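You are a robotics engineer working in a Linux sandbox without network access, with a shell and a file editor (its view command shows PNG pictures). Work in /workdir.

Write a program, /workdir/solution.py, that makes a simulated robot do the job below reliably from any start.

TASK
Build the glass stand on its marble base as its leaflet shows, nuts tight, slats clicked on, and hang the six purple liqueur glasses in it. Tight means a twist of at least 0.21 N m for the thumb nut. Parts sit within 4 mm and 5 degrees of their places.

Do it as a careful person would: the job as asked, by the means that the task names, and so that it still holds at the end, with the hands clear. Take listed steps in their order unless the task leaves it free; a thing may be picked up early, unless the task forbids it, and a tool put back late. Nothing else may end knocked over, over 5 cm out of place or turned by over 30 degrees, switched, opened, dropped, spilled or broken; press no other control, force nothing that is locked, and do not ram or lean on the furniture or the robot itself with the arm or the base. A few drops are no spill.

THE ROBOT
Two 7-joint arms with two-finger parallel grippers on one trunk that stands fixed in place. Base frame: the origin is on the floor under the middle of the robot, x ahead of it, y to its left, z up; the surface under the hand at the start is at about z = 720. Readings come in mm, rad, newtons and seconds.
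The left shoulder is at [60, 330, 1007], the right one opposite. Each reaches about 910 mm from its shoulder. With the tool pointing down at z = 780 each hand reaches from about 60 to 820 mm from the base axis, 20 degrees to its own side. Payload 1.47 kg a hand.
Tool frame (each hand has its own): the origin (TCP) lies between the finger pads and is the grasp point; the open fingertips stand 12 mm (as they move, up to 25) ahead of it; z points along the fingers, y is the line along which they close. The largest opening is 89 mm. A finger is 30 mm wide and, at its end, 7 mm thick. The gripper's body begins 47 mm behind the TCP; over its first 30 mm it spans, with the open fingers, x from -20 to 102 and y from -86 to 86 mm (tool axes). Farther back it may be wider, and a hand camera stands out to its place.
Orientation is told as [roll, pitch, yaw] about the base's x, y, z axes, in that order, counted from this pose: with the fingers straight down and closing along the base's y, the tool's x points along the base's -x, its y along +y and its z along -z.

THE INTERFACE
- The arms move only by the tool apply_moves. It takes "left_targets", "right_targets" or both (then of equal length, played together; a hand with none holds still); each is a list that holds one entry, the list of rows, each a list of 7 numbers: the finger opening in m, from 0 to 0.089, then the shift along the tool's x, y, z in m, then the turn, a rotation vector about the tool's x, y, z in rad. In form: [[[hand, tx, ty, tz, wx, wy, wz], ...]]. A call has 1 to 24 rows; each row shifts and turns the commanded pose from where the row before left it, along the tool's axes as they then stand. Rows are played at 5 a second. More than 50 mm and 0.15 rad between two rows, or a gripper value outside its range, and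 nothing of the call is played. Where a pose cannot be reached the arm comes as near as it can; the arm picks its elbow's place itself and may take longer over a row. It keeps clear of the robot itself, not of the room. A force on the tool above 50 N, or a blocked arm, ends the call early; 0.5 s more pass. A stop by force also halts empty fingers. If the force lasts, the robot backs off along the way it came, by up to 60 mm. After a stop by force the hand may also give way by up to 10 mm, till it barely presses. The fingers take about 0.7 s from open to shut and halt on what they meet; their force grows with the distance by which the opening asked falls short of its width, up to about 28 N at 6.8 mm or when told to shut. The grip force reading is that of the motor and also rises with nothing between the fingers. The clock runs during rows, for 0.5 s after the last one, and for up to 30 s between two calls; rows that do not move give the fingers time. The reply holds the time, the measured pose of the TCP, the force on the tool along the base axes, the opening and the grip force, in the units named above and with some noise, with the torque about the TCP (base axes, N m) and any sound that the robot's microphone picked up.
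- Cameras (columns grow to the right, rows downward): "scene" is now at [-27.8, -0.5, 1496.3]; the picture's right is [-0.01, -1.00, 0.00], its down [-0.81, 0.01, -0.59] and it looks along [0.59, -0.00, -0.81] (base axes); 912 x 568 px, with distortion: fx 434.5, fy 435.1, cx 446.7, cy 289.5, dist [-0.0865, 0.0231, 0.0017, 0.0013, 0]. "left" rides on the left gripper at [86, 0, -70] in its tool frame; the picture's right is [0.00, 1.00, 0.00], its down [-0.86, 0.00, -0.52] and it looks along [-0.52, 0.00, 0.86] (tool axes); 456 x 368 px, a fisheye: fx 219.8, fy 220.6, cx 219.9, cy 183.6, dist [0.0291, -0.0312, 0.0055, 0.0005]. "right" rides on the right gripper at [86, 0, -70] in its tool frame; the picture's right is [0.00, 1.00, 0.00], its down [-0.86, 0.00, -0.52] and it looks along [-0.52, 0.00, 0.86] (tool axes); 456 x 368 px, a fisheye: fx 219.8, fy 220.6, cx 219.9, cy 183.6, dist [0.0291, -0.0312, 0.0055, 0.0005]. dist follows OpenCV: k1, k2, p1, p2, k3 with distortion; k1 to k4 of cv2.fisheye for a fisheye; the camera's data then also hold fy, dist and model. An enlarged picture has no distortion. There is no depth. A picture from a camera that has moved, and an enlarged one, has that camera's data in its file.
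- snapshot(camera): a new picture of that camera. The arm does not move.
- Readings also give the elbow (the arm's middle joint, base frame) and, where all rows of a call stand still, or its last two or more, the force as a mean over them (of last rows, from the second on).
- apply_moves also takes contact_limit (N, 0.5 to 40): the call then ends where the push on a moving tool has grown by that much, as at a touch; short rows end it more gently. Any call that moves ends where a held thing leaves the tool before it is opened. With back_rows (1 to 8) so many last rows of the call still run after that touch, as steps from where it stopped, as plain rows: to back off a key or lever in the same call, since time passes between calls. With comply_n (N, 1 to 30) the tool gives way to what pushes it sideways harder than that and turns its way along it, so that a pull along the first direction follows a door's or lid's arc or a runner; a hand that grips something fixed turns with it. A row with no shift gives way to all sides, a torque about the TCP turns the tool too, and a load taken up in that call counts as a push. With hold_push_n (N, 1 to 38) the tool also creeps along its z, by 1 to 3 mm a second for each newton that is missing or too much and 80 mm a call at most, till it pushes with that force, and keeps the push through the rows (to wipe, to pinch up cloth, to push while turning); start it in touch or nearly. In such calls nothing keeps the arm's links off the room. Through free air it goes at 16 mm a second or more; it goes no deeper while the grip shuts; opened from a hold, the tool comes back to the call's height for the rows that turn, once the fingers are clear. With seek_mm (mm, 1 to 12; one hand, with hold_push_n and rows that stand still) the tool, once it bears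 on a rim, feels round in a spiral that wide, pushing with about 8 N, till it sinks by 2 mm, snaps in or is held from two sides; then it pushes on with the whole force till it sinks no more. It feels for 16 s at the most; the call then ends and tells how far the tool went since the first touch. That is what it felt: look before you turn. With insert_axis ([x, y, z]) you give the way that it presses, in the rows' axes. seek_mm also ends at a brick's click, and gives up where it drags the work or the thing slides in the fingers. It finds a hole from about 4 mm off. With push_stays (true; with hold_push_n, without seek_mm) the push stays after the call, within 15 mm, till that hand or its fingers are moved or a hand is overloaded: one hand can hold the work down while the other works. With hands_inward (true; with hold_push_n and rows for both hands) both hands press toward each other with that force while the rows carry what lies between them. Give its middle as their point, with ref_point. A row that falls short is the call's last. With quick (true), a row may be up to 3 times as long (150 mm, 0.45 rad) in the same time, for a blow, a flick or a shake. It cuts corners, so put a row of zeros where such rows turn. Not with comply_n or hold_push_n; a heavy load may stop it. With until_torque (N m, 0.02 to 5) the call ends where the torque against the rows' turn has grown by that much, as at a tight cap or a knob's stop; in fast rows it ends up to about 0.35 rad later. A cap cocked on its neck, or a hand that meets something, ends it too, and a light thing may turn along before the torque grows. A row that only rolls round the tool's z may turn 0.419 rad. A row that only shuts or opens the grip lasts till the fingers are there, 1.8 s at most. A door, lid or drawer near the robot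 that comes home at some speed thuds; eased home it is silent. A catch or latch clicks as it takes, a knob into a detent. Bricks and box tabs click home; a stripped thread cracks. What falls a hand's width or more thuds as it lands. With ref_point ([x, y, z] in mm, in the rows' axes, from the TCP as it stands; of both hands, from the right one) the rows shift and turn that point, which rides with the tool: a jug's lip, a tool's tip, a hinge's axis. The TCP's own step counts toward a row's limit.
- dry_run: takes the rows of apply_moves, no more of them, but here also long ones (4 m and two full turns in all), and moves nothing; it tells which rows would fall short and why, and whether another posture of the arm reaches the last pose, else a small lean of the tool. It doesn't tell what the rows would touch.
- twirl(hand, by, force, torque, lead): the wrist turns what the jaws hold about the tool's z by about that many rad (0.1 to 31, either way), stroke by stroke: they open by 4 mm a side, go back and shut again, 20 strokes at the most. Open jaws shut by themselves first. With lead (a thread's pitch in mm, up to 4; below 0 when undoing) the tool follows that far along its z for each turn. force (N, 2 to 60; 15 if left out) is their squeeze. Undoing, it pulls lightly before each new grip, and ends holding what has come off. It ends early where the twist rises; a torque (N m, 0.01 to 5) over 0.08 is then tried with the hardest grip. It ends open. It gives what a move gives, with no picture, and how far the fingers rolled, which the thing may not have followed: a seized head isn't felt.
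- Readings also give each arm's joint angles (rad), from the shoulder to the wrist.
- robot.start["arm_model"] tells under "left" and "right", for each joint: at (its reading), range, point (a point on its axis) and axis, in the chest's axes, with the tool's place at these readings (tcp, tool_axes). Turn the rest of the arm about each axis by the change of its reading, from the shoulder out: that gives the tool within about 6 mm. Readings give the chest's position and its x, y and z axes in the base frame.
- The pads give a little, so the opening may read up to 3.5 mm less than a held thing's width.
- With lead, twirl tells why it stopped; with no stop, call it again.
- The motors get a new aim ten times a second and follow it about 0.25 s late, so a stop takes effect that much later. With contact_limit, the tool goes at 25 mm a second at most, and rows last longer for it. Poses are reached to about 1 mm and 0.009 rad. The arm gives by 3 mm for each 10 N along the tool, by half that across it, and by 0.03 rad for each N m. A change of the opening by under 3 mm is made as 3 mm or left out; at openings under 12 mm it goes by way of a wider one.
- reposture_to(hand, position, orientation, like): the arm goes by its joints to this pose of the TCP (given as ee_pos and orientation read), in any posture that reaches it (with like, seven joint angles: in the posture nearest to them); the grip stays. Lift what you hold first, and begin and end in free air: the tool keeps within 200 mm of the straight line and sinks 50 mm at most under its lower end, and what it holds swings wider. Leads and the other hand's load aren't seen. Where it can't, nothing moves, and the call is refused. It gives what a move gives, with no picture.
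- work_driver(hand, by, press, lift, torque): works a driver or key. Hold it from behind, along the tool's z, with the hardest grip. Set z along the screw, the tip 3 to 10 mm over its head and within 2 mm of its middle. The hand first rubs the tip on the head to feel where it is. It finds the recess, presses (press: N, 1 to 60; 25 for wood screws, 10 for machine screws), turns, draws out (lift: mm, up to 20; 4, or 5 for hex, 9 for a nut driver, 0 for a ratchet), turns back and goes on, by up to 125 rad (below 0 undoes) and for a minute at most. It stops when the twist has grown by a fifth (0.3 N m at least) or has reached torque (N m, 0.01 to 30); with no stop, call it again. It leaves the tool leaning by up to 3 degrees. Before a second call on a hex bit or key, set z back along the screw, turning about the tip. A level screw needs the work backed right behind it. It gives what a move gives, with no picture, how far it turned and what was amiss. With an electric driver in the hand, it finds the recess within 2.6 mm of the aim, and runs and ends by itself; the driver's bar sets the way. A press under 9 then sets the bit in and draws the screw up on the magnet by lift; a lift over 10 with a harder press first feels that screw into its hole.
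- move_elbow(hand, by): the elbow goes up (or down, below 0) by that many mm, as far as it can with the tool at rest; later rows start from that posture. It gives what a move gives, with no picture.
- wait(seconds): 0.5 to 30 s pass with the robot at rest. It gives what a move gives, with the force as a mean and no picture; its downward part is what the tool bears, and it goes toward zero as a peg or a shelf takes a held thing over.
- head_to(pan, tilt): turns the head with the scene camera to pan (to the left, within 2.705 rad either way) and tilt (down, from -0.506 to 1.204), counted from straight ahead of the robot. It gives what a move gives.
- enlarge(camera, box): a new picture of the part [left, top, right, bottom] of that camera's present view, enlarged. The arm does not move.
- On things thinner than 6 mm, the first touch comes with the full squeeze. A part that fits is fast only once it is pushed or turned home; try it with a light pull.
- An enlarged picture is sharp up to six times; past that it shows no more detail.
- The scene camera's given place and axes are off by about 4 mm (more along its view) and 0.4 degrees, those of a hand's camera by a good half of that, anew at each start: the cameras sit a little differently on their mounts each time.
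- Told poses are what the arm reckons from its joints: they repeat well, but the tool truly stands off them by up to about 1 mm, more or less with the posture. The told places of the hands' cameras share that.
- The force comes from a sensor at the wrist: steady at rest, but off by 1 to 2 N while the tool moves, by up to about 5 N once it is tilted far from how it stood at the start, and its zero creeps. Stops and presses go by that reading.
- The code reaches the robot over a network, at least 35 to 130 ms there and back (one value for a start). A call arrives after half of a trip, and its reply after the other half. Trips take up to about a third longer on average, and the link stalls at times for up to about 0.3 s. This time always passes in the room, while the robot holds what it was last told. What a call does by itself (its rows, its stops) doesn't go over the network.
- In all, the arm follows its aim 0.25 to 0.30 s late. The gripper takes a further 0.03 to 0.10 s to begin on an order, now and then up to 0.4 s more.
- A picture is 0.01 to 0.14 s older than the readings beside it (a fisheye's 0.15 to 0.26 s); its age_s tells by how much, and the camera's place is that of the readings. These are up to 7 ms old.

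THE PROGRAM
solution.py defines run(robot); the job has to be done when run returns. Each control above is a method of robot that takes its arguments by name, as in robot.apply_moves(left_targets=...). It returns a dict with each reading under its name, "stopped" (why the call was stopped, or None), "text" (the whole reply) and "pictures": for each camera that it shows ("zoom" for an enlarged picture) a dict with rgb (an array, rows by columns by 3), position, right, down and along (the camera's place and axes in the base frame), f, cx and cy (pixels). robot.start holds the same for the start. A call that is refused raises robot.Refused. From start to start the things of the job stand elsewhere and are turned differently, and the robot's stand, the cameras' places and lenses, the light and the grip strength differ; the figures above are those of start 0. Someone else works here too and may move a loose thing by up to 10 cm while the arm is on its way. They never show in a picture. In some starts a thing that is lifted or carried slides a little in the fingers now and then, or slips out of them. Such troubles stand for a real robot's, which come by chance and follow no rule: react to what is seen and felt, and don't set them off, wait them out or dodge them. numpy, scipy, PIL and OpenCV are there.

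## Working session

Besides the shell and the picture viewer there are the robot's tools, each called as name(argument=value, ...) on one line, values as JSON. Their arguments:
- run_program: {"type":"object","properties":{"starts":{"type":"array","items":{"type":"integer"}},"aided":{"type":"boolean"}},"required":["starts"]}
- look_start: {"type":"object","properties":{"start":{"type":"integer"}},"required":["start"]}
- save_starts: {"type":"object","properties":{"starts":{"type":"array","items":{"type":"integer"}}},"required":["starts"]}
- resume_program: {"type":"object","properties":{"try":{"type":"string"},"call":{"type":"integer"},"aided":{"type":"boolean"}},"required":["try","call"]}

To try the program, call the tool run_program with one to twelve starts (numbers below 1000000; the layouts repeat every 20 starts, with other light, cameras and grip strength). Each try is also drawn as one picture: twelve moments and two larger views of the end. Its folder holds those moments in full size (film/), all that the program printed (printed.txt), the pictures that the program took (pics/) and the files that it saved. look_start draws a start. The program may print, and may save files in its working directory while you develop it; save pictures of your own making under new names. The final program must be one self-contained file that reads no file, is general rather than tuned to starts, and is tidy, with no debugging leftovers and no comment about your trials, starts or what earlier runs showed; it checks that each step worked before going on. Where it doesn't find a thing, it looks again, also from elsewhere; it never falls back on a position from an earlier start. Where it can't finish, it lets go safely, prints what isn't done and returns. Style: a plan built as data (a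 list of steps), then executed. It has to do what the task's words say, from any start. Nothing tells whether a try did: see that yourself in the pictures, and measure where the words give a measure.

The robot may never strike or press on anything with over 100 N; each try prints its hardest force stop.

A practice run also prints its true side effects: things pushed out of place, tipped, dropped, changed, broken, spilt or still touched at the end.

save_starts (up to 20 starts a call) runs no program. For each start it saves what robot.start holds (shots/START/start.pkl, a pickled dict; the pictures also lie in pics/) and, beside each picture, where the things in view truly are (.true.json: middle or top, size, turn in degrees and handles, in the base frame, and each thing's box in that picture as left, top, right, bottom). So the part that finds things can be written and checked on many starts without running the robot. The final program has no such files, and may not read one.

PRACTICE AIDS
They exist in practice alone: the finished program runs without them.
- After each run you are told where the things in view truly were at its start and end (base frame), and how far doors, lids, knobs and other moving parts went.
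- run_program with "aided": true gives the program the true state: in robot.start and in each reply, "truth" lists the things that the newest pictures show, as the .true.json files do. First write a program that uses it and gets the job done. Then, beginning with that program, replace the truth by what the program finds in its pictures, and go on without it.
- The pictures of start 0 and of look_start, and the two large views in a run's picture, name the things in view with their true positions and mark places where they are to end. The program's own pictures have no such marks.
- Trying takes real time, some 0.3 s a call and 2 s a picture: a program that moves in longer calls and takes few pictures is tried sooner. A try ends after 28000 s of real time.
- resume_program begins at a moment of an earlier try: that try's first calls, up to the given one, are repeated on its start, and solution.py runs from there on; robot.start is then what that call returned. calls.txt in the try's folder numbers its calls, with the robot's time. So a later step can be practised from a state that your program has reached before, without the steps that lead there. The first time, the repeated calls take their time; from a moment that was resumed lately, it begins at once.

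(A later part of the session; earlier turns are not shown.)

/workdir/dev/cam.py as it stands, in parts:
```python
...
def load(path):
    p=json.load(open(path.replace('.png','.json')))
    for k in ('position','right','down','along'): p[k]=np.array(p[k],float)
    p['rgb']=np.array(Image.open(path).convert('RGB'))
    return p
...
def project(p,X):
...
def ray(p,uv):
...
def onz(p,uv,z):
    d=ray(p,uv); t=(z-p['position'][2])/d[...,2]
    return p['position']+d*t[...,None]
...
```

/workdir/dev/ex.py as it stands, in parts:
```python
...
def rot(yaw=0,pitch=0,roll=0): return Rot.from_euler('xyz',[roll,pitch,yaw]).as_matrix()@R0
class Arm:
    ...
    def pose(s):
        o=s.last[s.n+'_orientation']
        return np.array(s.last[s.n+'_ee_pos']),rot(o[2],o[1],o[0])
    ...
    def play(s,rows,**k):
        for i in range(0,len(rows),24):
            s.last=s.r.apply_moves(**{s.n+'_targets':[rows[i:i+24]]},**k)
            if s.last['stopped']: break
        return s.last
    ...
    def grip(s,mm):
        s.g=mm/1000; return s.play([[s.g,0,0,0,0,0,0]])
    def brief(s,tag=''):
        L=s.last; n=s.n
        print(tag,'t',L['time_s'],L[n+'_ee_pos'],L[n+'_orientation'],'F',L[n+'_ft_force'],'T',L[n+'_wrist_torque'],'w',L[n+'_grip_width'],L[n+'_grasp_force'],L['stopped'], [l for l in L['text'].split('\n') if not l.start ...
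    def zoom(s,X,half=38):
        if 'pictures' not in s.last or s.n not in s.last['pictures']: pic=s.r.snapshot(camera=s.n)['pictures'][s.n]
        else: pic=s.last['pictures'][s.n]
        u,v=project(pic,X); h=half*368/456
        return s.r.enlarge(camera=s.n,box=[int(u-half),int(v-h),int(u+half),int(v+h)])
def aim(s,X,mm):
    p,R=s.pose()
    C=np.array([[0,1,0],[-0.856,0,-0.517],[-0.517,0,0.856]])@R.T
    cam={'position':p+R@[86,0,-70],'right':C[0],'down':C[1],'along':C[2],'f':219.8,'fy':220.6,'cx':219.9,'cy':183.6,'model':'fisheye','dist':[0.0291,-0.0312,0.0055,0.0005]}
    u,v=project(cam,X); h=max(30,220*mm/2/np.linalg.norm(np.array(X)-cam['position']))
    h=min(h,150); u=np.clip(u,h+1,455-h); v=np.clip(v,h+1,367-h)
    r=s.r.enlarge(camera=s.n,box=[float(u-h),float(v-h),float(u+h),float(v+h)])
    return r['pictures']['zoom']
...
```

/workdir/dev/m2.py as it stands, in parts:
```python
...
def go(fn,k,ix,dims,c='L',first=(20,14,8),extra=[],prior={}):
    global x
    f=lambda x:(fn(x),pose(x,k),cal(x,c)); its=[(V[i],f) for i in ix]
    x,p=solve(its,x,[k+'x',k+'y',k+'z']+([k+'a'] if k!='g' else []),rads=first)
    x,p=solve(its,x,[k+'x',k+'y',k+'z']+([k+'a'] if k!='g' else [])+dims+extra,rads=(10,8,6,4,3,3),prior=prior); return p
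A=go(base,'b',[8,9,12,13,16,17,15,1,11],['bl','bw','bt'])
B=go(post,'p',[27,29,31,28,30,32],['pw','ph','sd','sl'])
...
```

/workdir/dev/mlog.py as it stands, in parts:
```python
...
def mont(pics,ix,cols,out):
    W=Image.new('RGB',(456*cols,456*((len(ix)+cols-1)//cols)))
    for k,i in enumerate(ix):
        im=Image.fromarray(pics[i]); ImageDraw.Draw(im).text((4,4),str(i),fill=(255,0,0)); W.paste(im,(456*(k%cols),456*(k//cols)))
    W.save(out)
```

View /workdir/view/a.png

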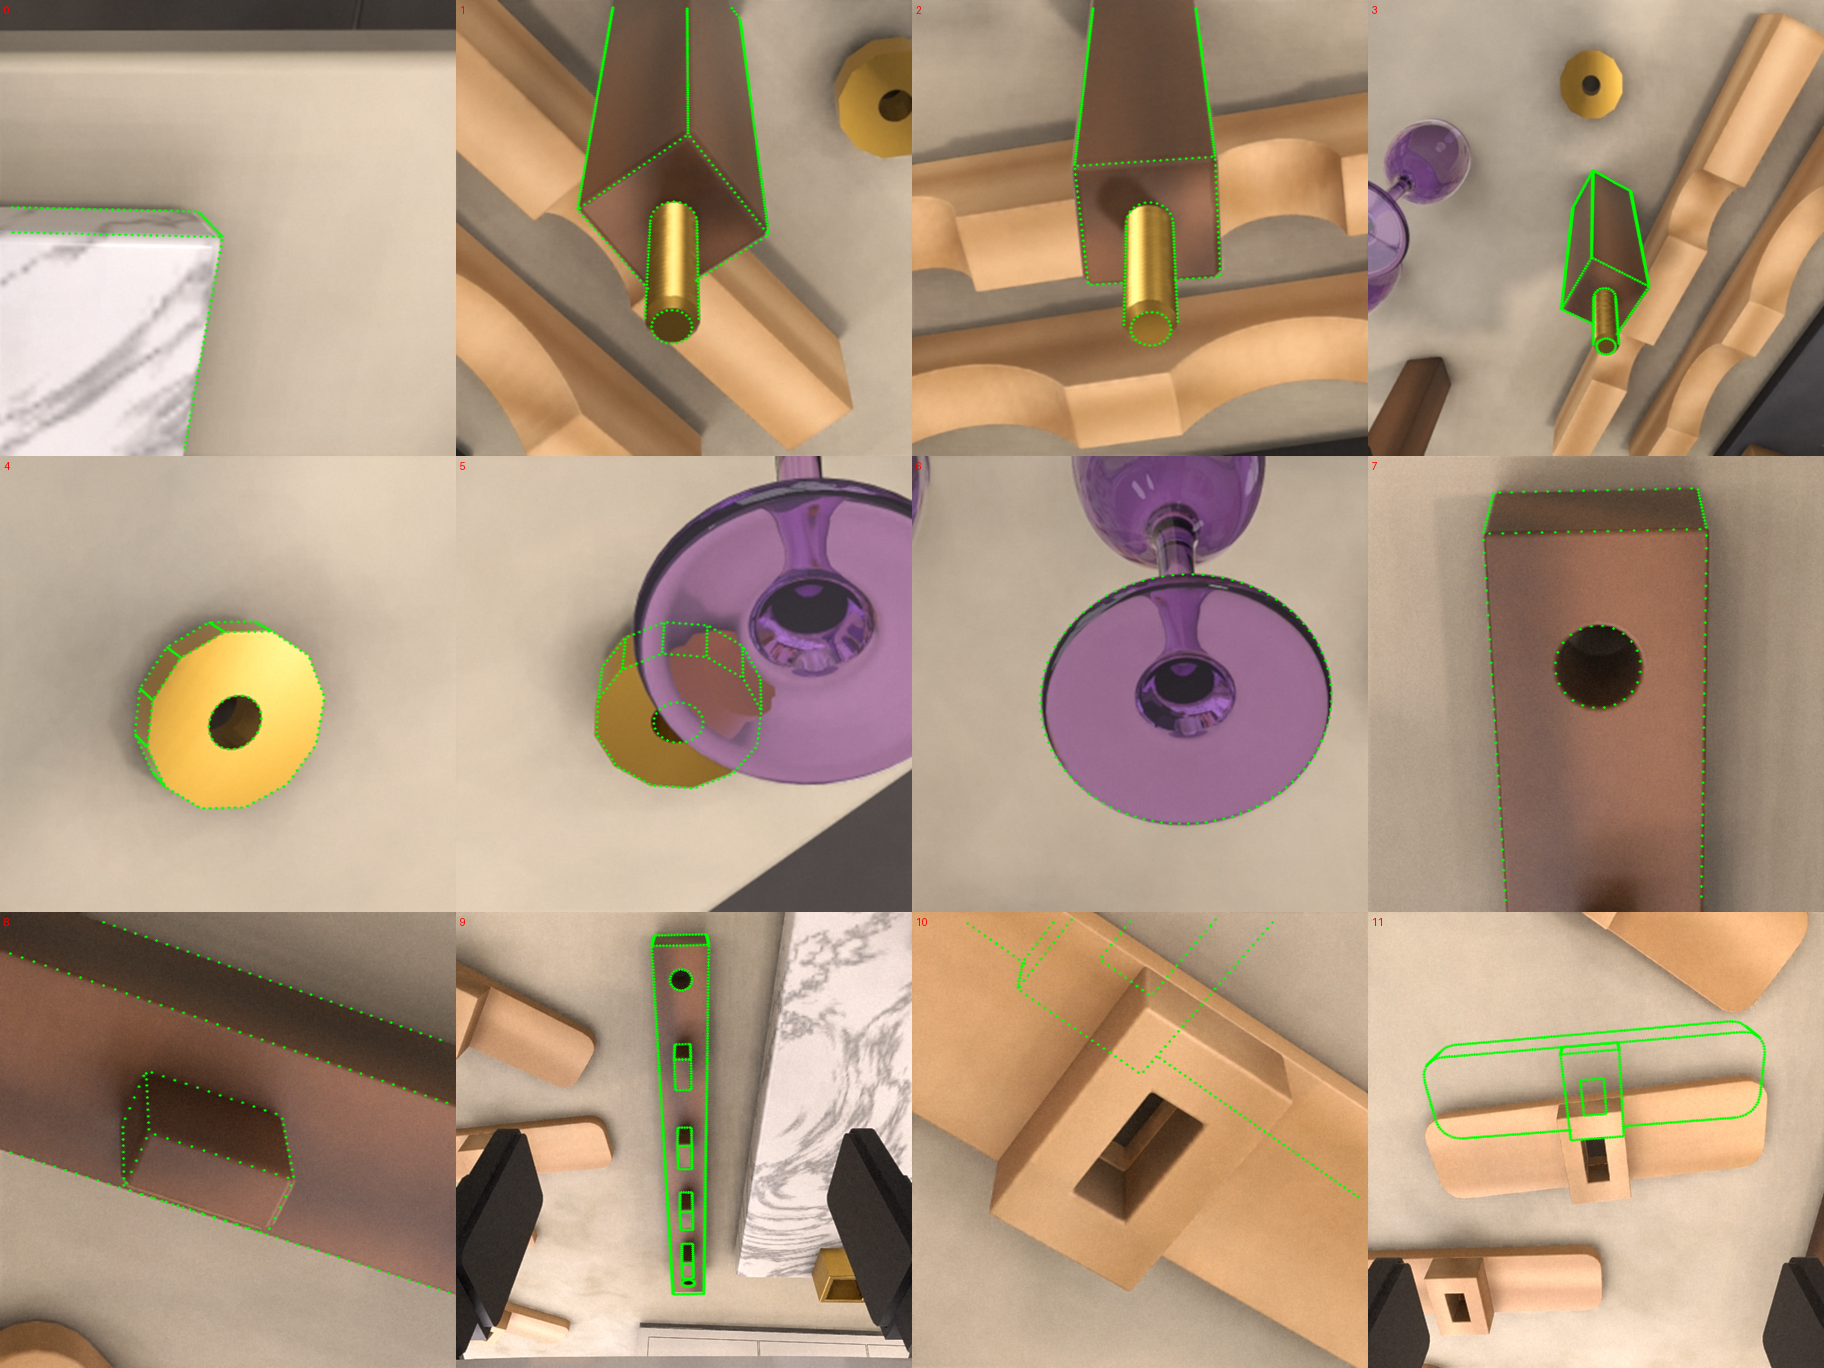

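```bash
cd /workdir/dev; python3 - <<'EOF'
s=open('m2.py').read()
s=s[:s.index("A=go(base")]+'''
E=go(beam,'e',range(34,43),'el ew eh hd tp tl tw th'.split(),'R',extra=['R0','R1'],prior={'R0':1,'R1':1})
F=go(slat,'l',range(43,49),'ll lw lt lh lr lbw hl hw'.split(),'R')
mont([E[0],E[4],E[1],F[0],F[2],F[5]],range(6),3,'../view/a.png')
'''
exec(s)
EOF
cd ..; cat > solution.py <<'EOF'
import sys; sys.path.insert(0,'/workdir/dev')
from ex import *
def run(robot):
    L=Arm(robot,'left'); Rr=Arm(robot,'right')
    log=[]
    def look(A,tag,X,mm):
        p=A.aim(X,mm); log.append((tag,A.n,A.pose(),p))
    def touch(A,tag,x,y,z,yaw=0):
        A.go([x,y,z+24.9+40],rot(yaw),still=1); A.go([x,y,z+24.9+6],rot(yaw),still=1)
        A.go([x,y,z+24.9-6],rot(yaw),step=1,contact_limit=2); print(tag,round(A.pose()[0][2]-24.9,1),A.last[A.n+'_ft_force'],bool(A.last['stopped']))
        A.go([x,y,z+24.9+40],rot(yaw))
    robot.enlarge(camera='scene',box=[505,150,575,200])
    Rr.go([400,-300,1000],rot(-0.2))
    L.grip(12)
    L.go([460,143,900],rot(0))
    touch(L,'slab',460,143,740)
    touch(L,'socket',344,146+14,761)
    L.go([344,160,920],rot(0)); L.go([346,338,920],rot(1.57))
    L.go([391.4,272.6,900],rot(0.3)); touch(L,'glass',391.4,272.6,830,0.3)
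    L.go([391.4,272.6,930],rot(0.3)); touch(L,'stud',511.3,440+8,864,0.3)
    L.go([460,143,930],rot(0)); L.grip(89)
    # leaflet from the hand
    L.go([560,90,900],rot(0,-0.5),still=2); look(L,'leaflet',[720,40,760],200); robot.snapshot(camera='left')
    L.go([400,300,1000],rot(0.3))
    for i,(yaw,g) in enumerate([(0,89),(0,40),(-1.57,40)]):
        Rr.grip(g); Rr.go([350,-100,1000],rot(yaw,0),still=1)
        p=robot.enlarge(camera='scene',box=[540,60,800,330])['pictures']['zoom']; log.append(('hand','right',Rr.pose(),p))
    # tracking of the commanded pose
    Rr.go([350,-100,900],rot(0,0),still=1)
    for d in ([10,0,0],[0,0,0],[-10,0,0],[0,10,0],[0,-10,0],[0,0,10],[0,0,-10],[.5,0,0],[.5,0,0],[.5,0,0],[-.5,0,0],[-.5,0,0],[-.5,0,0],[0,0,0],[0,0,0]):
        Rr.play([[Rr.g]+[v/1000 for v in d]+[0,0,0]]); print(d,Rr.last['time_s'],Rr.last['right_ee_pos'],Rr.last['right_orientation'])
    pickle.dump(log,open('survey.pkl','wb'))
EOF
```

```text
med 0.93 {'ex': 489.93, 'ey': 32.75, 'ez': 736.57, 'ea': 0.95}
med 0.38 {'ex': 490.12, 'ey': 32.69, 'ez': 736.96, 'ea': 0.97, 'el': 265.99, 'ew': 23.66, 'eh': 18.13, 'hd': 9.55, 'tp': 52.01, 'tl': 16.59, 'tw': 7.4, 'th': 14.16, 'R0': 0.13, 'R1': 0.27}
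med 1.16 {'lx': 488.01, 'ly': -81.76, 'lz': 738.04, 'la': 97.34}
med 0.28 {'lx': 488.06, 'ly': -81.56, 'lz': 739.53, 'la': 97.37, 'll': 136.17, 'lw': 37.87, 'lt': 6.85, 'lh': 20.95, 'lr': 8.81, 'lbw': 23.71, 'hl': 18.93, 'hw': 8.92}
```

run_program(starts=[4])

```text
start 4: the program ran to its end; ended at 72 s after 55 calls; force stops 0; side effects: none; picture: runs/007_start4/film.png
truly, at the start (base frame, mm): 
truly, at the end (base frame, mm): 
slab 740.3 [0.1, 0.0, 0.1] True
socket 760.4 [-0.1, 0.1, 0.3] True
glass 830.3 [-0.2, -0.1, 0.5] True
stud 863.0 [0.1, 0.0, 0.4] True
[10, 0, 0] 59.7 [340.4, -100.4, 899.9] [0.002, -0.002, -0.005]
[0, 0, 0] 60.5 [340.8, -100.4, 900.0] [0.002, 0.0, -0.005]
[-10, 0, 0] 61.4 [350.2, -100.0, 900.1] [0.002, 0.0, -0.005]
[0, 10, 0] 62.2 [349.7, -89.5, 900.0] [0.0, 0.0, -0.005]
[0, -10, 0] 63.0 [350.1, -99.8, 899.9] [0.002, 0.0, -0.005]
[0, 0, 10] 63.9 [350.0, -99.5, 890.2] [0.0, 0.0, -0.005]
[0, 0, -10] 64.7 [350.0, -100.1, 900.1] [0.002, -0.002, -0.005]
[0.5, 0, 0] 65.6 [350.1, -99.9, 900.1] [0.002, 0.0, -0.005]
[0.5, 0, 0] 66.4 [350.1, -99.9, 900.1] [0.002, 0.0, -0.005]
[0.5, 0, 0] 67.3 [348.9, -100.2, 900.2] [0.002, 0.0, -0.005]
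[-0.5, 0, 0] 68.1 [349.0, -100.2, 900.2] [0.002, 0.0, -0.005]
[-0.5, 0, 0] 69.0 [350.1, -99.9, 900.2] [0.002, 0.0, -0.005]
[-0.5, 0, 0] 69.8 [350.0, -99.9, 900.2] [0.002, 0.0, -0.005]
[0, 0, 0] 70.6 [350.0, -99.9, 900.2] [0.002, 0.0, -0.005]
[0, 0, 0] 71.5 [350.0, -99.9, 900.2] [0.002, 0.0, -0.005]
```

```bash
cd /workdir/dev; ls ../runs/007_start4/pics | grep png; python3 -c "
from cam import *
log=pickle.load(open('../runs/007_start4/survey.pkl','rb'))
a=np.array(Image.open('../runs/007_start4/pics/001_zoom.png').convert('RGB'))
ims=[a]
def box(im,p,pose,x,y,z,col):
    C=np.array([[i,j,k] for i in x for j in y for k in z],float); uv=project(p,C@pose[1].T+pose[0])
    for i in range(8):
        for b in (1,2,4):
            if not i&b: cv2.line(im,tuple(uv[i].astype(int)),tuple(uv[i|b].astype(int)),col,1,cv2.LINE_AA)
for l,w,tip in zip(log[1:],(89,40,40),(12,24,24)):
    im=l[3]['rgb'].copy()
    for s in (-1,1):
        box(im,l[3],l[2],(-15,15),(s*w/2,s*(w/2+7)),(tip-20,tip),(0,255,0))
        box(im,l[3],l[2],(-15,15),(s*w/2,s*(w/2+14)),(tip-40,tip-18),(0,255,0))
        box(im,l[3],l[2],(-15,15),(s*w/2,s*(w/2+35)),(tip-75,tip-40),(255,255,0))
    box(im,l[3],l[2],(-38,38),(-53,53),(-140,-60),(255,0,0))
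    box(im,l[3],l[2],(68,103),(-18,18),(-95,-47),(0,255,255))
    ims.append(im)
Image.fromarray(np.vstack([np.hstack(ims[:2]),np.hstack(ims[2:])])).save('../view/b.png')
"
```

```text
000_left.png
000_right.png
000_scene.png
001_zoom.png
035_zoom.png
036_left.png
041_zoom.png
044_zoom.png
048_zoom.png
```

View /workdir/view/b.png

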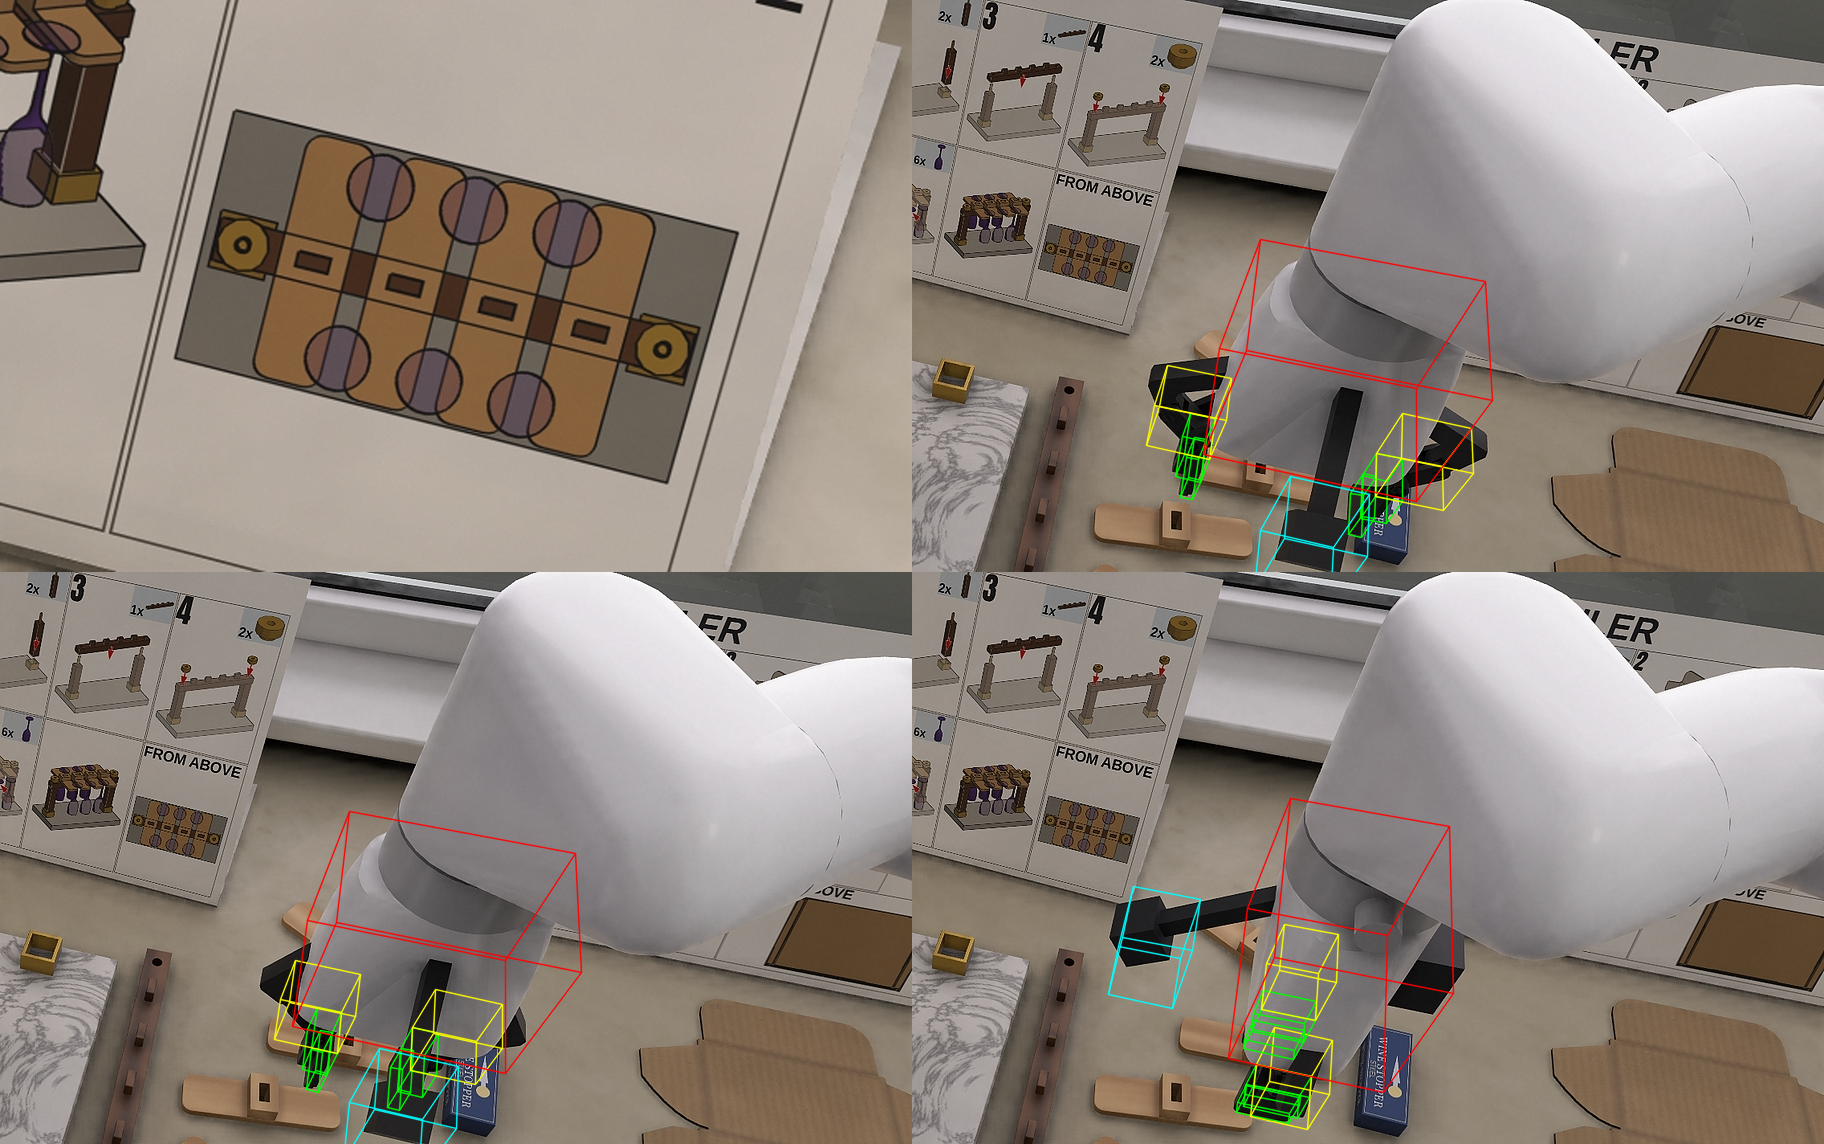

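```bash
cd /workdir/dev; python3 -c "
from cam import *
np.set_printoptions(precision=1,suppress=True)
H=cv2.getPerspectiveTransform(np.float32([(235,109.5),(738,233),(668,482),(175,358)]),np.float32([(-140.7,70),(140.7,70),(140.7,-70),(-140.7,-70)]))
print(cv2.perspectiveTransform(np.float32([[(381,188),(474,211),(567,234),(338,358),(429,381),(521,404),(243,244),(662,349),(313,263),(590,332)]]),H))
p=load('../runs/003_start4/pics/001_zoom.png')
B=onz(p,np.array([(131,427),(622,553)],float),722); print(B)
e=B[1]-B[0]; e/=np.linalg.norm(e)
for b,uv in zip(B,[(172,20),(745,132)]):
    d=ray(p,np.array(uv,float)); t=((b-p['position'])@e)/(d@e); print(p['position']+t*d)
# rectangle constraint
from scipy.optimize import least_squares
def f(x):
    n=np.array([-e[1],e[0],0]); u=n*np.sin(x[0])+np.array([0,0,1])*np.cos(x[0])
    return (project(p,B+u*x[1])-[(172,20),(745,132)]).ravel()
r=least_squares(f,[0.2,250]); print(r.x,r.x[0]*57.3,r.fun)
"
cd ..; cat > solution.py <<'EOF'
import sys; sys.path.insert(0,'/workdir/dev')
from ex import *
def run(robot):
    L=Arm(robot,'left'); Rr=Arm(robot,'right')
    log=[]
    def look(A,tag,X,mm):
        p=A.aim(X,mm); log.append((tag,Rr.n,Rr.pose(),p))
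    Rr.go([400,-250,950],rot(-0.2))
    L.go([400,250,1000],rot(0.3))
    L.go([400,120,1000],rot(0,0,-1.05),still=1); L.brief()
    for yaw,g in [(-1.571,89),(-1.571,44),(-1.571,24),(0,44)]:
        Rr.grip(g); Rr.go([400,-250,950],rot(yaw),still=1); look(L,'hand',[400,-250,1030],280)
    # leaflet
    L.go([400,250,1000],rot(0.3))
    L.go([450,150,1000],rot(0,-0.8),still=1); look(L,'leaf',[750,150,850],600)
    Rr.go([450,-150,1000],rot(0,-0.8),still=1); look(Rr,'leaf',[750,150,850],600)
    pickle.dump(log,open('survey.pkl','wb'))
EOF
```

```text
[[[ -52.6   47.7]
  [  -0.3   47.7]
  [  51.8   47.7]
  [ -52.6  -48. ]
  [  -0.6  -48.1]
  [  51.6  -48. ]
  [-118.9    0.2]
  [ 118.    -0.2]
  [ -78.8   -0.6]
  [  77.8   -0.7]]]
[[742.2 407.6 722. ]
 [712.7  -8.6 722. ]]
[890.3 397.1 985.3]
[925.1 -23.7 947.3]
[  0.5 301.8] 29.452485487551304 [-0.   0.9 -2.2 -1.5]
```

run_program(starts=[4])

```text
start 4: the program ran to its end; ended at 25 s after 20 calls; force stops 0; side effects: none; picture: runs/008_start4/film.png
truly, at the start (base frame, mm): 
truly, at the end (base frame, mm): 
 t 5.5 [400.5, 120.1, 1000.2] [-1.056, 0.005, 0.002] F [0.1, 0.0, -0.1] T [-0.01, -0.01, 0.0] w 88.8 0.2 None ["left joints allow a turn about the tool's z of: [0.873, -6.283]"]
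```

```bash
cd /workdir/dev; python3 -c "
from cam import *
log=pickle.load(open('../runs/008_start4/survey.pkl','rb'))
ims=[]
for l,ax in zip(log[:4],(1,1,1,0)):
    p=l[3]; pos,Rm=l[2]
    us=np.arange(-125,125,.5); zs=np.arange(-215,35,.5)
    X=np.zeros((len(zs),len(us),3)); X[...,ax]=us[None]; X[...,2]=zs[:,None]
    uv=project(p,X@Rm.T+pos).astype(np.float32); im=cv2.remap((255*(p['rgb']/255.)**.6).astype(np.uint8),uv[...,0],uv[...,1],cv2.INTER_CUBIC)
    for u in range(-120,121,20):
        for z in range(-200,30,20): cv2.circle(im,((u+125)*2,(z+215)*2),2 if u and z else 3,(255,0,0) if u and z else (0,0,255),-1)
    ims.append(im)
ims+= [cv2.resize(l[3]['rgb'],(500,500)) for l in log[4:]]
Image.fromarray(np.vstack([np.hstack(ims[:3]),np.hstack(ims[3:])])).save('../view/b.png')
"
```

```text
(no output)
```

View /workdir/view/b.png

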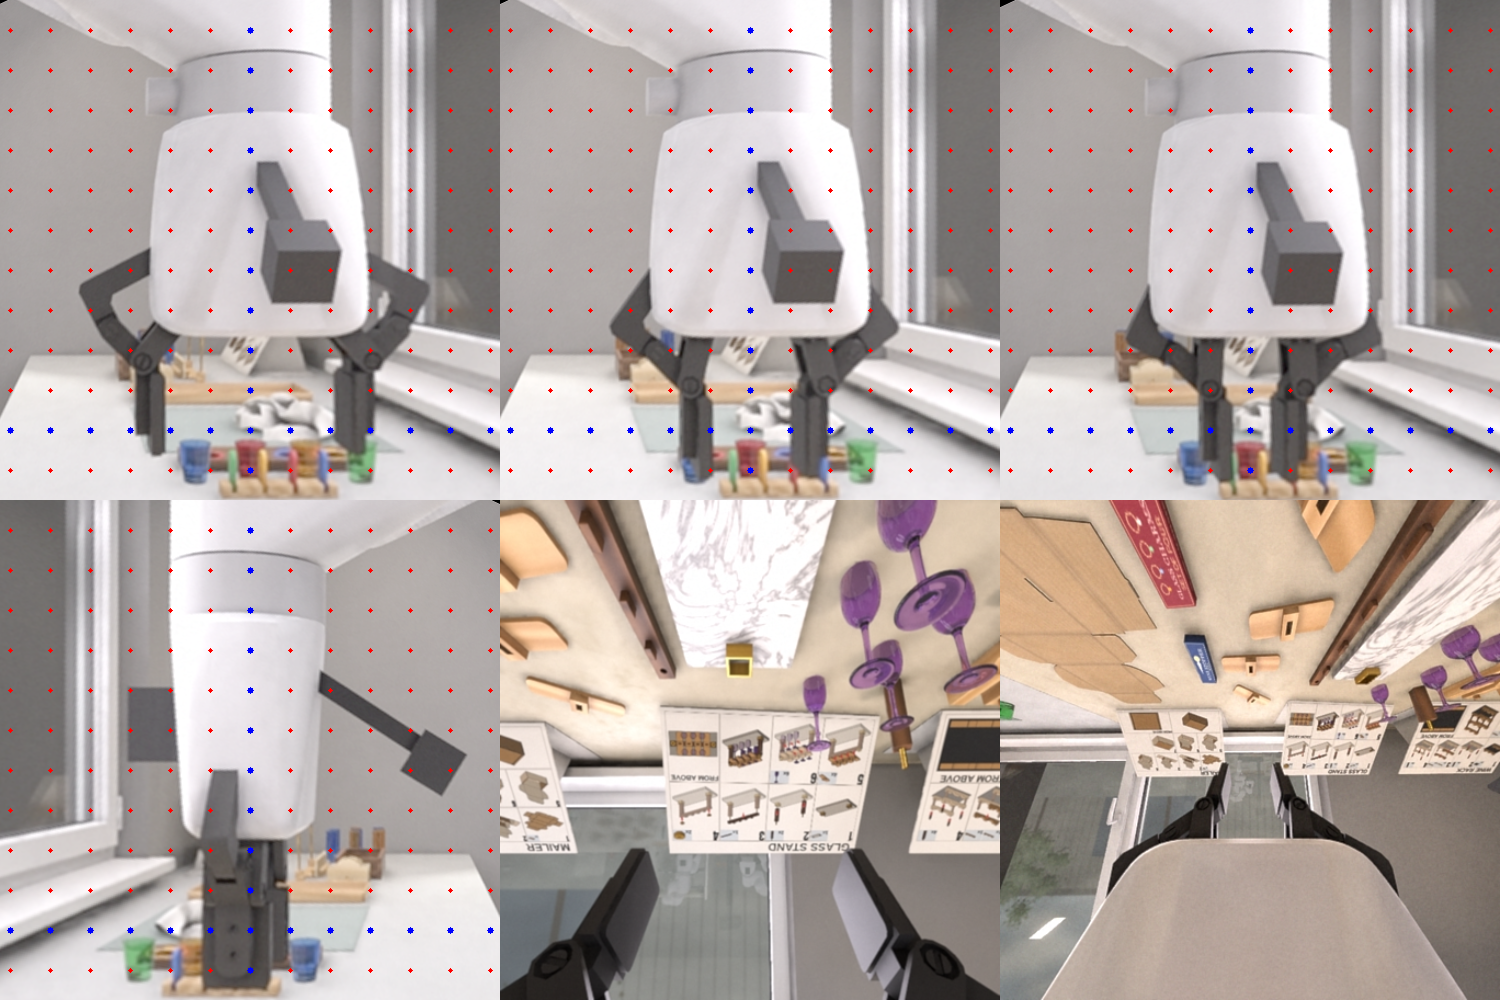

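```bash
cd /workdir
cat > solution.py <<'EOF'
import sys; sys.path.insert(0,'/workdir/dev')
from ex import *
def run(robot):
    L=Arm(robot,'left'); Rr=Arm(robot,'right')
    def szoom(pic,x0,x1,y0,y1):
        uv=project(pic,np.array([[x,y,z] for x in (x0,x1) for y in (y0,y1) for z in (720,850)],float))
        lo=np.clip(uv.min(0),1,[911,567]); hi=np.clip(uv.max(0),1,[911,567])
        robot.enlarge(camera='scene',box=[float(v) for v in (*lo,*hi)])
    L.brief(); print(robot.start['left_joint angles'],robot.start['right_joint angles'])
    if robot.start['left_joint angles'][6]>0:
        p=L.pose()[0]; p[2]=1020
        for yaw in (-1.5,-3,-4.5): L.go(p,rot(yaw))
    L.go([330,480,1000],rot(1.3)); Rr.go([330,-480,1000],rot(-1.3))
    pic=robot.snapshot(camera='scene')['pictures']['scene']
    pan,tilt=robot.start['head pan, tilt']
    c=pic['position']+pic['along']*(720-pic['position'][2])/pic['along'][2]; print(c)
    szoom(pic,230,850,-400,520)
    szoom(pic,c[0]-270,c[0]+220,c[1]-20,c[1]+400)
    szoom(pic,c[0]-270,c[0]+300,c[1]-380,c[1]+50)
    for dx in (-130,70):
        L.go([min(c[0]+dx,650),c[1]+190,980],rot(1.0),still=1); L.aim([min(c[0]+dx,650),c[1]+190,760],300)
    L.go([330,480,1000],rot(1.3))
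    for dx in (-130,70):
        Rr.go([min(c[0]+dx,650),c[1]-200,950],rot(-0.2),still=1); Rr.aim([min(c[0]+dx,650),c[1]-200,720],300)
    print(L.last['left_joint angles'],L.last['right_joint angles'])
EOF
```

```text
(no output)
```

run_program(starts=[0,1,2,3,4,5,6,7,8,9])

```text
start 0: the program ran to its end; ended at 19 s after 15 calls; force stops 0; side effects: none; picture: runs/009_start0/film.png
truly, at the start (base frame, mm): 
truly, at the end (base frame, mm): 
 t 0.0 [451.5, 101.6, 1041.9] [0.002, 0.0, 0.0] F [0.0, 0.0, 0.0] T [0.0, 0.0, 0.0] w 88.9 0.1 None []
[0.51, -0.089, 0.019, 1.923, 0.0, 1.306, -2.615] [1.098, -0.529, -0.789, 2.126, -0.374, 1.419, -2.704]
[543.74882652  -4.83794859 720.        ]
[-0.117, -0.614, -0.316, 2.464, -0.183, 1.272, -2.162] [0.433, -0.822, -0.714, 2.442, -0.503, 1.403, -1.85]

start 1: the program ran to its end; ended at 19 s after 15 calls; force stops 0; side effects: none; picture: runs/009_start1/film.png
truly, at the start (base frame, mm): 
truly, at the end (base frame, mm): 
 t 0.0 [423.3, 186.4, 1015.6] [0.0, 0.0, 0.0] F [0.0, 0.0, 0.0] T [0.0, 0.0, 0.0] w 88.8 0.1 None []
[1.415, -0.489, -0.867, 2.183, -0.38, 1.309, -2.429] [-0.688, 0.37, 0.953, 1.749, -0.323, 1.19, -2.787]
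[420.24977328  46.79660505 720.        ]
[0.497, -0.86, -0.742, 2.435, -0.545, 1.438, -1.801] [-1.112, -0.667, 0.48, 2.461, 0.304, 1.304, -2.651]

start 2: the program ran to its end; ended at 18 s after 15 calls; force stops 0; side effects: none; picture: runs/009_start2/film.png
truly, at the start (base frame, mm): 
truly, at the end (base frame, mm): 
 t 0.0 [487.8, 217.2, 980.3] [0.0, 0.0, 0.0] F [0.0, 0.0, 0.0] T [0.0, 0.0, 0.0] w 88.7 0.2 None []
[-1.285, 0.71, 1.845, 2.063, -0.696, 1.367, -2.334] [-0.754, 0.314, 1.012, 1.82, -0.29, 1.166, -2.791]
[399.3611034 114.310421  720.       ]
[-2.464, 0.991, 2.306, 2.412, -0.661, 1.538, -1.682] [-1.159, -0.681, 0.515, 2.457, 0.33, 1.312, -2.669]

start 3: the program ran to its end; ended at 21 s after 15 calls; force stops 0; side effects: none; picture: runs/009_start3/film.png
truly, at the start (base frame, mm): 
truly, at the end (base frame, mm): 
 t 0.0 [446.5, 121.1, 989.9] [0.0, 0.0, 0.0] F [0.0, 0.0, 0.0] T [0.0, 0.0, 0.0] w 88.7 0.0 None []
[0.513, -0.113, -0.017, 2.1, -0.002, 1.155, -2.644] [1.243, -0.688, -0.703, 2.164, -0.424, 1.541, -2.466]
[427.21058522  16.09417114 720.        ]
[-0.145, -0.614, -0.291, 2.468, -0.176, 1.269, -2.171] [0.559, -0.902, -0.778, 2.428, -0.585, 1.468, -1.765]

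start 4: the program ran to its end; ended at 21 s after 15 calls; force stops 0; side effects: none; picture: runs/009_start4/film.png
truly, at the start (base frame, mm): 
truly, at the end (base frame, mm): 
 t 0.0 [478.4, 351.4, 1038.5] [0.002, 0.0, 0.002] F [0.0, 0.0, 0.0] T [0.0, 0.0, 0.0] w 88.8 0.0 None []
[1.237, -0.503, -1.052, 2.032, -0.44, 1.395, -2.813] [0.878, -0.288, -0.211, 2.056, -0.061, 1.368, -2.456]
[471.43059548 161.88603696 720.        ]
[0.463, -0.834, -0.728, 2.44, -0.522, 1.41, -1.831] [0.222, -0.705, -0.569, 2.452, -0.37, 1.332, -1.979]

start 5: the program ran to its end; ended at 19 s after 15 calls; force stops 0; side effects: none; picture: runs/009_start5/film.png
truly, at the start (base frame, mm): 
truly, at the end (base frame, mm): 
 t 0.0 [508.7, 157.7, 979.3] [0.0, 0.0, 0.0] F [0.0, 0.0, 0.0] T [0.0, 0.0, 0.0] w 88.9 0.0 None []
[0.23, 0.03, 0.138, 1.97, -0.005, 1.141, -2.77] [1.415, -0.503, -0.86, 2.169, -0.386, 1.333, -2.426]
[529.33575213 -19.2128003  720.        ]
[-0.344, -0.586, -0.136, 2.471, -0.077, 1.253, -2.278] [0.588, -0.923, -0.792, 2.426, -0.604, 1.48, -1.744]

start 6: the program ran to its end; ended at 17 s after 15 calls; force stops 0; side effects: none; picture: runs/009_start6/film.png
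truly, at the start (base frame, mm): 
truly, at the end (base frame, mm): 
 t 0.0 [442.7, 134.7, 1044.7] [0.0, 0.0, 0.0] F [0.0, 0.0, 0.0] T [0.0, 0.0, 0.0] w 88.8 0.0 None []
[0.862, -0.18, -0.356, 1.998, -0.065, 1.312, -2.615] [1.374, -0.503, -1.056, 2.238, -0.464, 1.206, -2.59]
[478.59753175  20.45140187 720.        ]
[0.159, -0.696, -0.532, 2.461, -0.337, 1.312, -2.023] [0.529, -0.883, -0.764, 2.431, -0.565, 1.452, -1.785]

start 7: the program ran to its end; ended at 19 s after 15 calls; force stops 0; side effects: none; picture: runs/009_start7/film.png
truly, at the start (base frame, mm): 
truly, at the end (base frame, mm): 
 t 0.0 [450.4, 108.1, 987.7] [0.0, 0.0, 0.002] F [0.0, 0.0, 0.0] T [0.0, 0.0, 0.0] w 88.8 0.1 None []
[0.483, -0.08, 0.033, 2.072, 0.002, 1.15, -2.625] [1.162, -0.672, -0.867, 2.264, -0.506, 1.381, -2.618]
[467.13971885 -34.09842745 720.        ]
[-0.187, -0.6, -0.272, 2.473, -0.148, 1.253, -2.215] [0.499, -0.859, -0.749, 2.431, -0.543, 1.436, -1.806]

start 8: the program ran to its end; ended at 17 s after 15 calls; force stops 0; side effects: none; picture: runs/009_start8/film.png
truly, at the start (base frame, mm): 
truly, at the end (base frame, mm): 
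 t 0.0 [403.1, 227.4, 1071.3] [0.0, 0.0, 0.0] F [0.0, 0.0, 0.0] T [0.0, 0.0, 0.0] w 88.8 0.1 None []
[0.904, -0.473, -0.476, 2.135, -0.213, 1.436, -2.641] [1.349, -0.316, -0.96, 2.192, -0.283, 1.15, -2.611]
[444.72715904  78.11300142 720.        ]
[0.237, -0.721, -0.581, 2.452, -0.38, 1.34, -1.967] [0.489, -0.853, -0.744, 2.433, -0.538, 1.431, -1.815]

start 9: the program ran to its end; ended at 18 s after 15 calls; force stops 0; side effects: none; picture: runs/009_start9/film.png
truly, at the start (base frame, mm): 
truly, at the end (base frame, mm): 
 t 0.0 [430.0, 171.9, 1038.7] [0.0, 0.0, 0.0] F [0.0, 0.0, 0.0] T [0.0, 0.0, 0.0] w 88.8 0.2 None []
[0.689, -0.267, -0.251, 2.103, -0.068, 1.3, -2.676] [1.447, -0.391, -0.878, 2.107, -0.309, 1.306, -2.452]
[496.55705818   5.28526672 720.        ]
[0.035, -0.646, -0.435, 2.461, -0.271, 1.286, -2.089] [0.583, -0.922, -0.789, 2.424, -0.604, 1.482, -1.744]
```

run_program(starts=[10,11,12,13,14,15,16,17,18,19])

```text
start 10: the program ran to its end; ended at 27 s after 18 calls; force stops 0; side effects: none; picture: runs/010_start10/film.png
truly, at the start (base frame, mm): 
truly, at the end (base frame, mm): 
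 t 0.0 [473.9, 638.5, 990.9] [0.0, -0.002, 0.002] F [0.0, 0.0, 0.0] T [0.0, 0.0, 0.0] w 88.9 0.1 None []
[-0.585, 0.14, -0.059, 1.803, 0.009, 1.197, 2.496] [-1.251, 0.435, 1.607, 1.89, -0.452, 1.299, -2.651]
[503.70475091  35.99765492 720.        ]
[-0.805, -0.599, 0.243, 2.468, 0.143, 1.262, -2.489] [-2.555, 0.923, 2.351, 2.426, -0.606, 1.484, -1.742]

start 11: the program ran to its end; ended at 21 s after 15 calls; force stops 0; side effects: none; picture: runs/010_start11/film.png
truly, at the start (base frame, mm): 
truly, at the end (base frame, mm): 
 t 0.0 [397.9, 237.2, 1054.0] [0.0, 0.002, 0.002] F [0.0, 0.0, 0.0] T [0.0, 0.0, 0.0] w 88.8 0.0 None []
[1.429, -0.749, -0.82, 2.178, -0.52, 1.536, -2.354] [0.482, 0.003, 0.087, 2.033, 0.0, 1.107, -2.574]
[502.63835616 130.8239726  720.        ]
[0.595, -0.932, -0.794, 2.431, -0.616, 1.485, -1.73] [-0.08, -0.616, -0.346, 2.463, -0.204, 1.276, -2.149]

start 12: the program ran to its end; ended at 19 s after 15 calls; force stops 0; side effects: none; picture: runs/010_start12/film.png
truly, at the start (base frame, mm): 
truly, at the end (base frame, mm): 
 t 0.0 [449.2, 110.4, 1050.1] [0.0, 0.0, 0.0] F [0.0, 0.0, 0.0] T [0.0, 0.0, 0.0] w 88.8 0.0 None []
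[0.564, -0.11, -0.045, 1.923, -0.005, 1.328, -2.623] [1.51, -0.684, -1.073, 2.155, -0.6, 1.393, -2.471]
[537.2555831  -61.82808279 720.        ]
[-0.101, -0.62, -0.332, 2.47, -0.195, 1.271, -2.154] [0.653, -0.977, -0.817, 2.423, -0.653, 1.525, -1.691]

start 13: the program ran to its end; ended at 19 s after 15 calls; force stops 0; side effects: none; picture: runs/010_start13/film.png
truly, at the start (base frame, mm): 
truly, at the end (base frame, mm): 
 t 0.0 [417.8, 319.1, 1019.4] [0.002, 0.004, 0.0] F [0.0, 0.0, 0.0] T [0.0, 0.0, 0.0] w 88.7 0.1 None []
[0.459, -0.435, -0.36, 2.281, -0.157, 1.278, -2.965] [1.504, -0.377, -0.895, 2.004, -0.3, 1.391, -2.442]
[549.58234483 122.57579937 720.        ]
[-0.031, -0.637, -0.386, 2.468, -0.234, 1.283, -2.122] [0.616, -0.942, -0.801, 2.421, -0.623, 1.499, -1.721]

start 14: the program ran to its end; ended at 21 s after 15 calls; force stops 0; side effects: none; picture: runs/010_start14/film.png
truly, at the start (base frame, mm): 
truly, at the end (base frame, mm): 
 t 0.0 [616.2, 238.0, 973.7] [0.002, -0.001, 0.0] F [0.0, 0.0, 0.0] T [0.0, 0.0, 0.0] w 88.7 0.0 None []
[-0.518, 0.429, 0.84, 1.613, -0.335, 1.248, -2.759] [1.963, -0.703, -1.555, 1.792, -0.714, 1.408, -2.592]
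[604.5314433   78.55927835 720.        ]
[-1.126, -0.675, 0.494, 2.461, 0.314, 1.307, -2.649] [0.651, -0.974, -0.817, 2.421, -0.653, 1.522, -1.695]

start 15: the program ran to its end; ended at 21 s after 15 calls; force stops 0; side effects: none; picture: runs/010_start15/film.png
truly, at the start (base frame, mm): 
truly, at the end (base frame, mm): 
 t 0.0 [434.8, 160.2, 1051.6] [0.0, 0.0, 0.0] F [0.0, 0.0, 0.0] T [0.0, 0.0, 0.0] w 88.8 0.1 None []
[1.052, -0.276, -0.548, 2.037, -0.147, 1.342, -2.587] [1.454, -0.356, -0.855, 1.981, -0.271, 1.405, -2.466]
[444.42915881  58.24731385 720.        ]
[0.298, -0.745, -0.627, 2.45, -0.419, 1.347, -1.937] [0.592, -0.927, -0.792, 2.424, -0.607, 1.484, -1.742]

start 16: the program ran to its end; ended at 19 s after 15 calls; force stops 0; side effects: none; picture: runs/010_start16/film.png
truly, at the start (base frame, mm): 
truly, at the end (base frame, mm): 
 t 0.0 [380.6, 88.9, 1067.3] [0.003, 0.0, -0.002] F [0.0, 0.0, 0.0] T [0.0, 0.0, 0.0] w 88.8 0.1 None []
[0.815, -0.265, -0.147, 2.023, -0.04, 1.382, -2.461] [1.288, -0.578, -0.979, 2.196, -0.485, 1.326, -2.621]
[438.51766573 -70.67260226 720.        ]
[0.066, -0.667, -0.463, 2.466, -0.286, 1.293, -2.072] [0.522, -0.88, -0.761, 2.436, -0.564, 1.443, -1.792]

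start 17: the program ran to its end; ended at 17 s after 15 calls; force stops 0; side effects: none; picture: runs/010_start17/film.png
truly, at the start (base frame, mm): 
truly, at the end (base frame, mm): 
 t 0.0 [409.8, 214.2, 1046.1] [-0.002, 0.002, 0.002] F [0.0, 0.0, 0.0] T [0.0, 0.0, 0.0] w 88.7 0.1 None []
[0.656, -0.391, -0.279, 2.182, -0.106, 1.339, -2.721] [1.457, -0.476, -0.86, 2.07, -0.361, 1.405, -2.424]
[459.52319839  53.51689422 720.        ]
[0.042, -0.651, -0.447, 2.464, -0.269, 1.288, -2.093] [0.609, -0.939, -0.801, 2.423, -0.616, 1.499, -1.728]

start 18: the program ran to its end; ended at 18 s after 15 calls; force stops 0; side effects: none; picture: runs/010_start18/film.png
truly, at the start (base frame, mm): 
truly, at the end (base frame, mm): 
 t 0.0 [488.8, 126.6, 980.1] [0.0, 0.0, 0.002] F [0.0, 0.0, 0.0] T [0.0, 0.0, 0.0] w 88.8 0.0 None []
[0.36, 0.009, 0.086, 1.993, -0.002, 1.14, -2.697] [1.227, -0.651, -0.969, 2.248, -0.539, 1.339, -2.635]
[ 482.25021729 -112.38176002  720.        ]
[-0.305, -0.602, -0.168, 2.478, -0.094, 1.257, -2.258] [0.518, -0.873, -0.756, 2.435, -0.56, 1.445, -1.791]

start 19: the program ran to its end; ended at 16 s after 15 calls; force stops 0; side effects: none; picture: runs/010_start19/film.png
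truly, at the start (base frame, mm): 
truly, at the end (base frame, mm): 
 t 0.0 [470.6, 312.8, 973.1] [0.002, 0.0, 0.0] F [0.0, 0.0, 0.0] T [0.0, 0.0, 0.0] w 88.8 0.1 None []
[-1.379, 1.218, 2.007, 2.135, -1.037, 1.724, -2.265] [0.759, -0.152, -0.26, 2.053, -0.042, 1.236, -2.625]
[360.81941949 204.31776088 720.        ]
[-2.182, 1.297, 2.265, 2.382, -0.857, 1.796, -1.457] [0.141, -0.684, -0.517, 2.457, -0.325, 1.312, -2.032]
```

```bash
cd /workdir; ls runs/009_start0/pics | grep png | tr '\n' ' '; mkdir -p data; for s in $(seq 0 19); do d=$(ls -d runs/009_start$s runs/010_start$s 2>/dev/null); ln -sfn ../$d/pics data/$s; done; cd dev; python3 -c "
from cam import *
import glob
rows=[]
for s in (0,2,10,14,19):
    f=sorted(glob.glob(f'../data/{s}/*zoom.png'))
    ims=[np.array(Image.open(x).convert('RGB')) for x in f]
    rows.append(np.hstack([cv2.resize(i,(int(i.shape[1]*330/i.shape[0]),330),interpolation=cv2.INTER_AREA) for i in (ims[0],ims[3],ims[4],ims[5],ims[6])]))
Image.fromarray(np.vstack(rows)).save('../view/a.png')
"
```

```text
000_left.png 000_right.png 000_scene.png 004_scene.png 005_zoom.png 006_zoom.png 007_zoom.png 009_zoom.png 012_zoom.png 016_zoom.png 018_zoom.png 
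```

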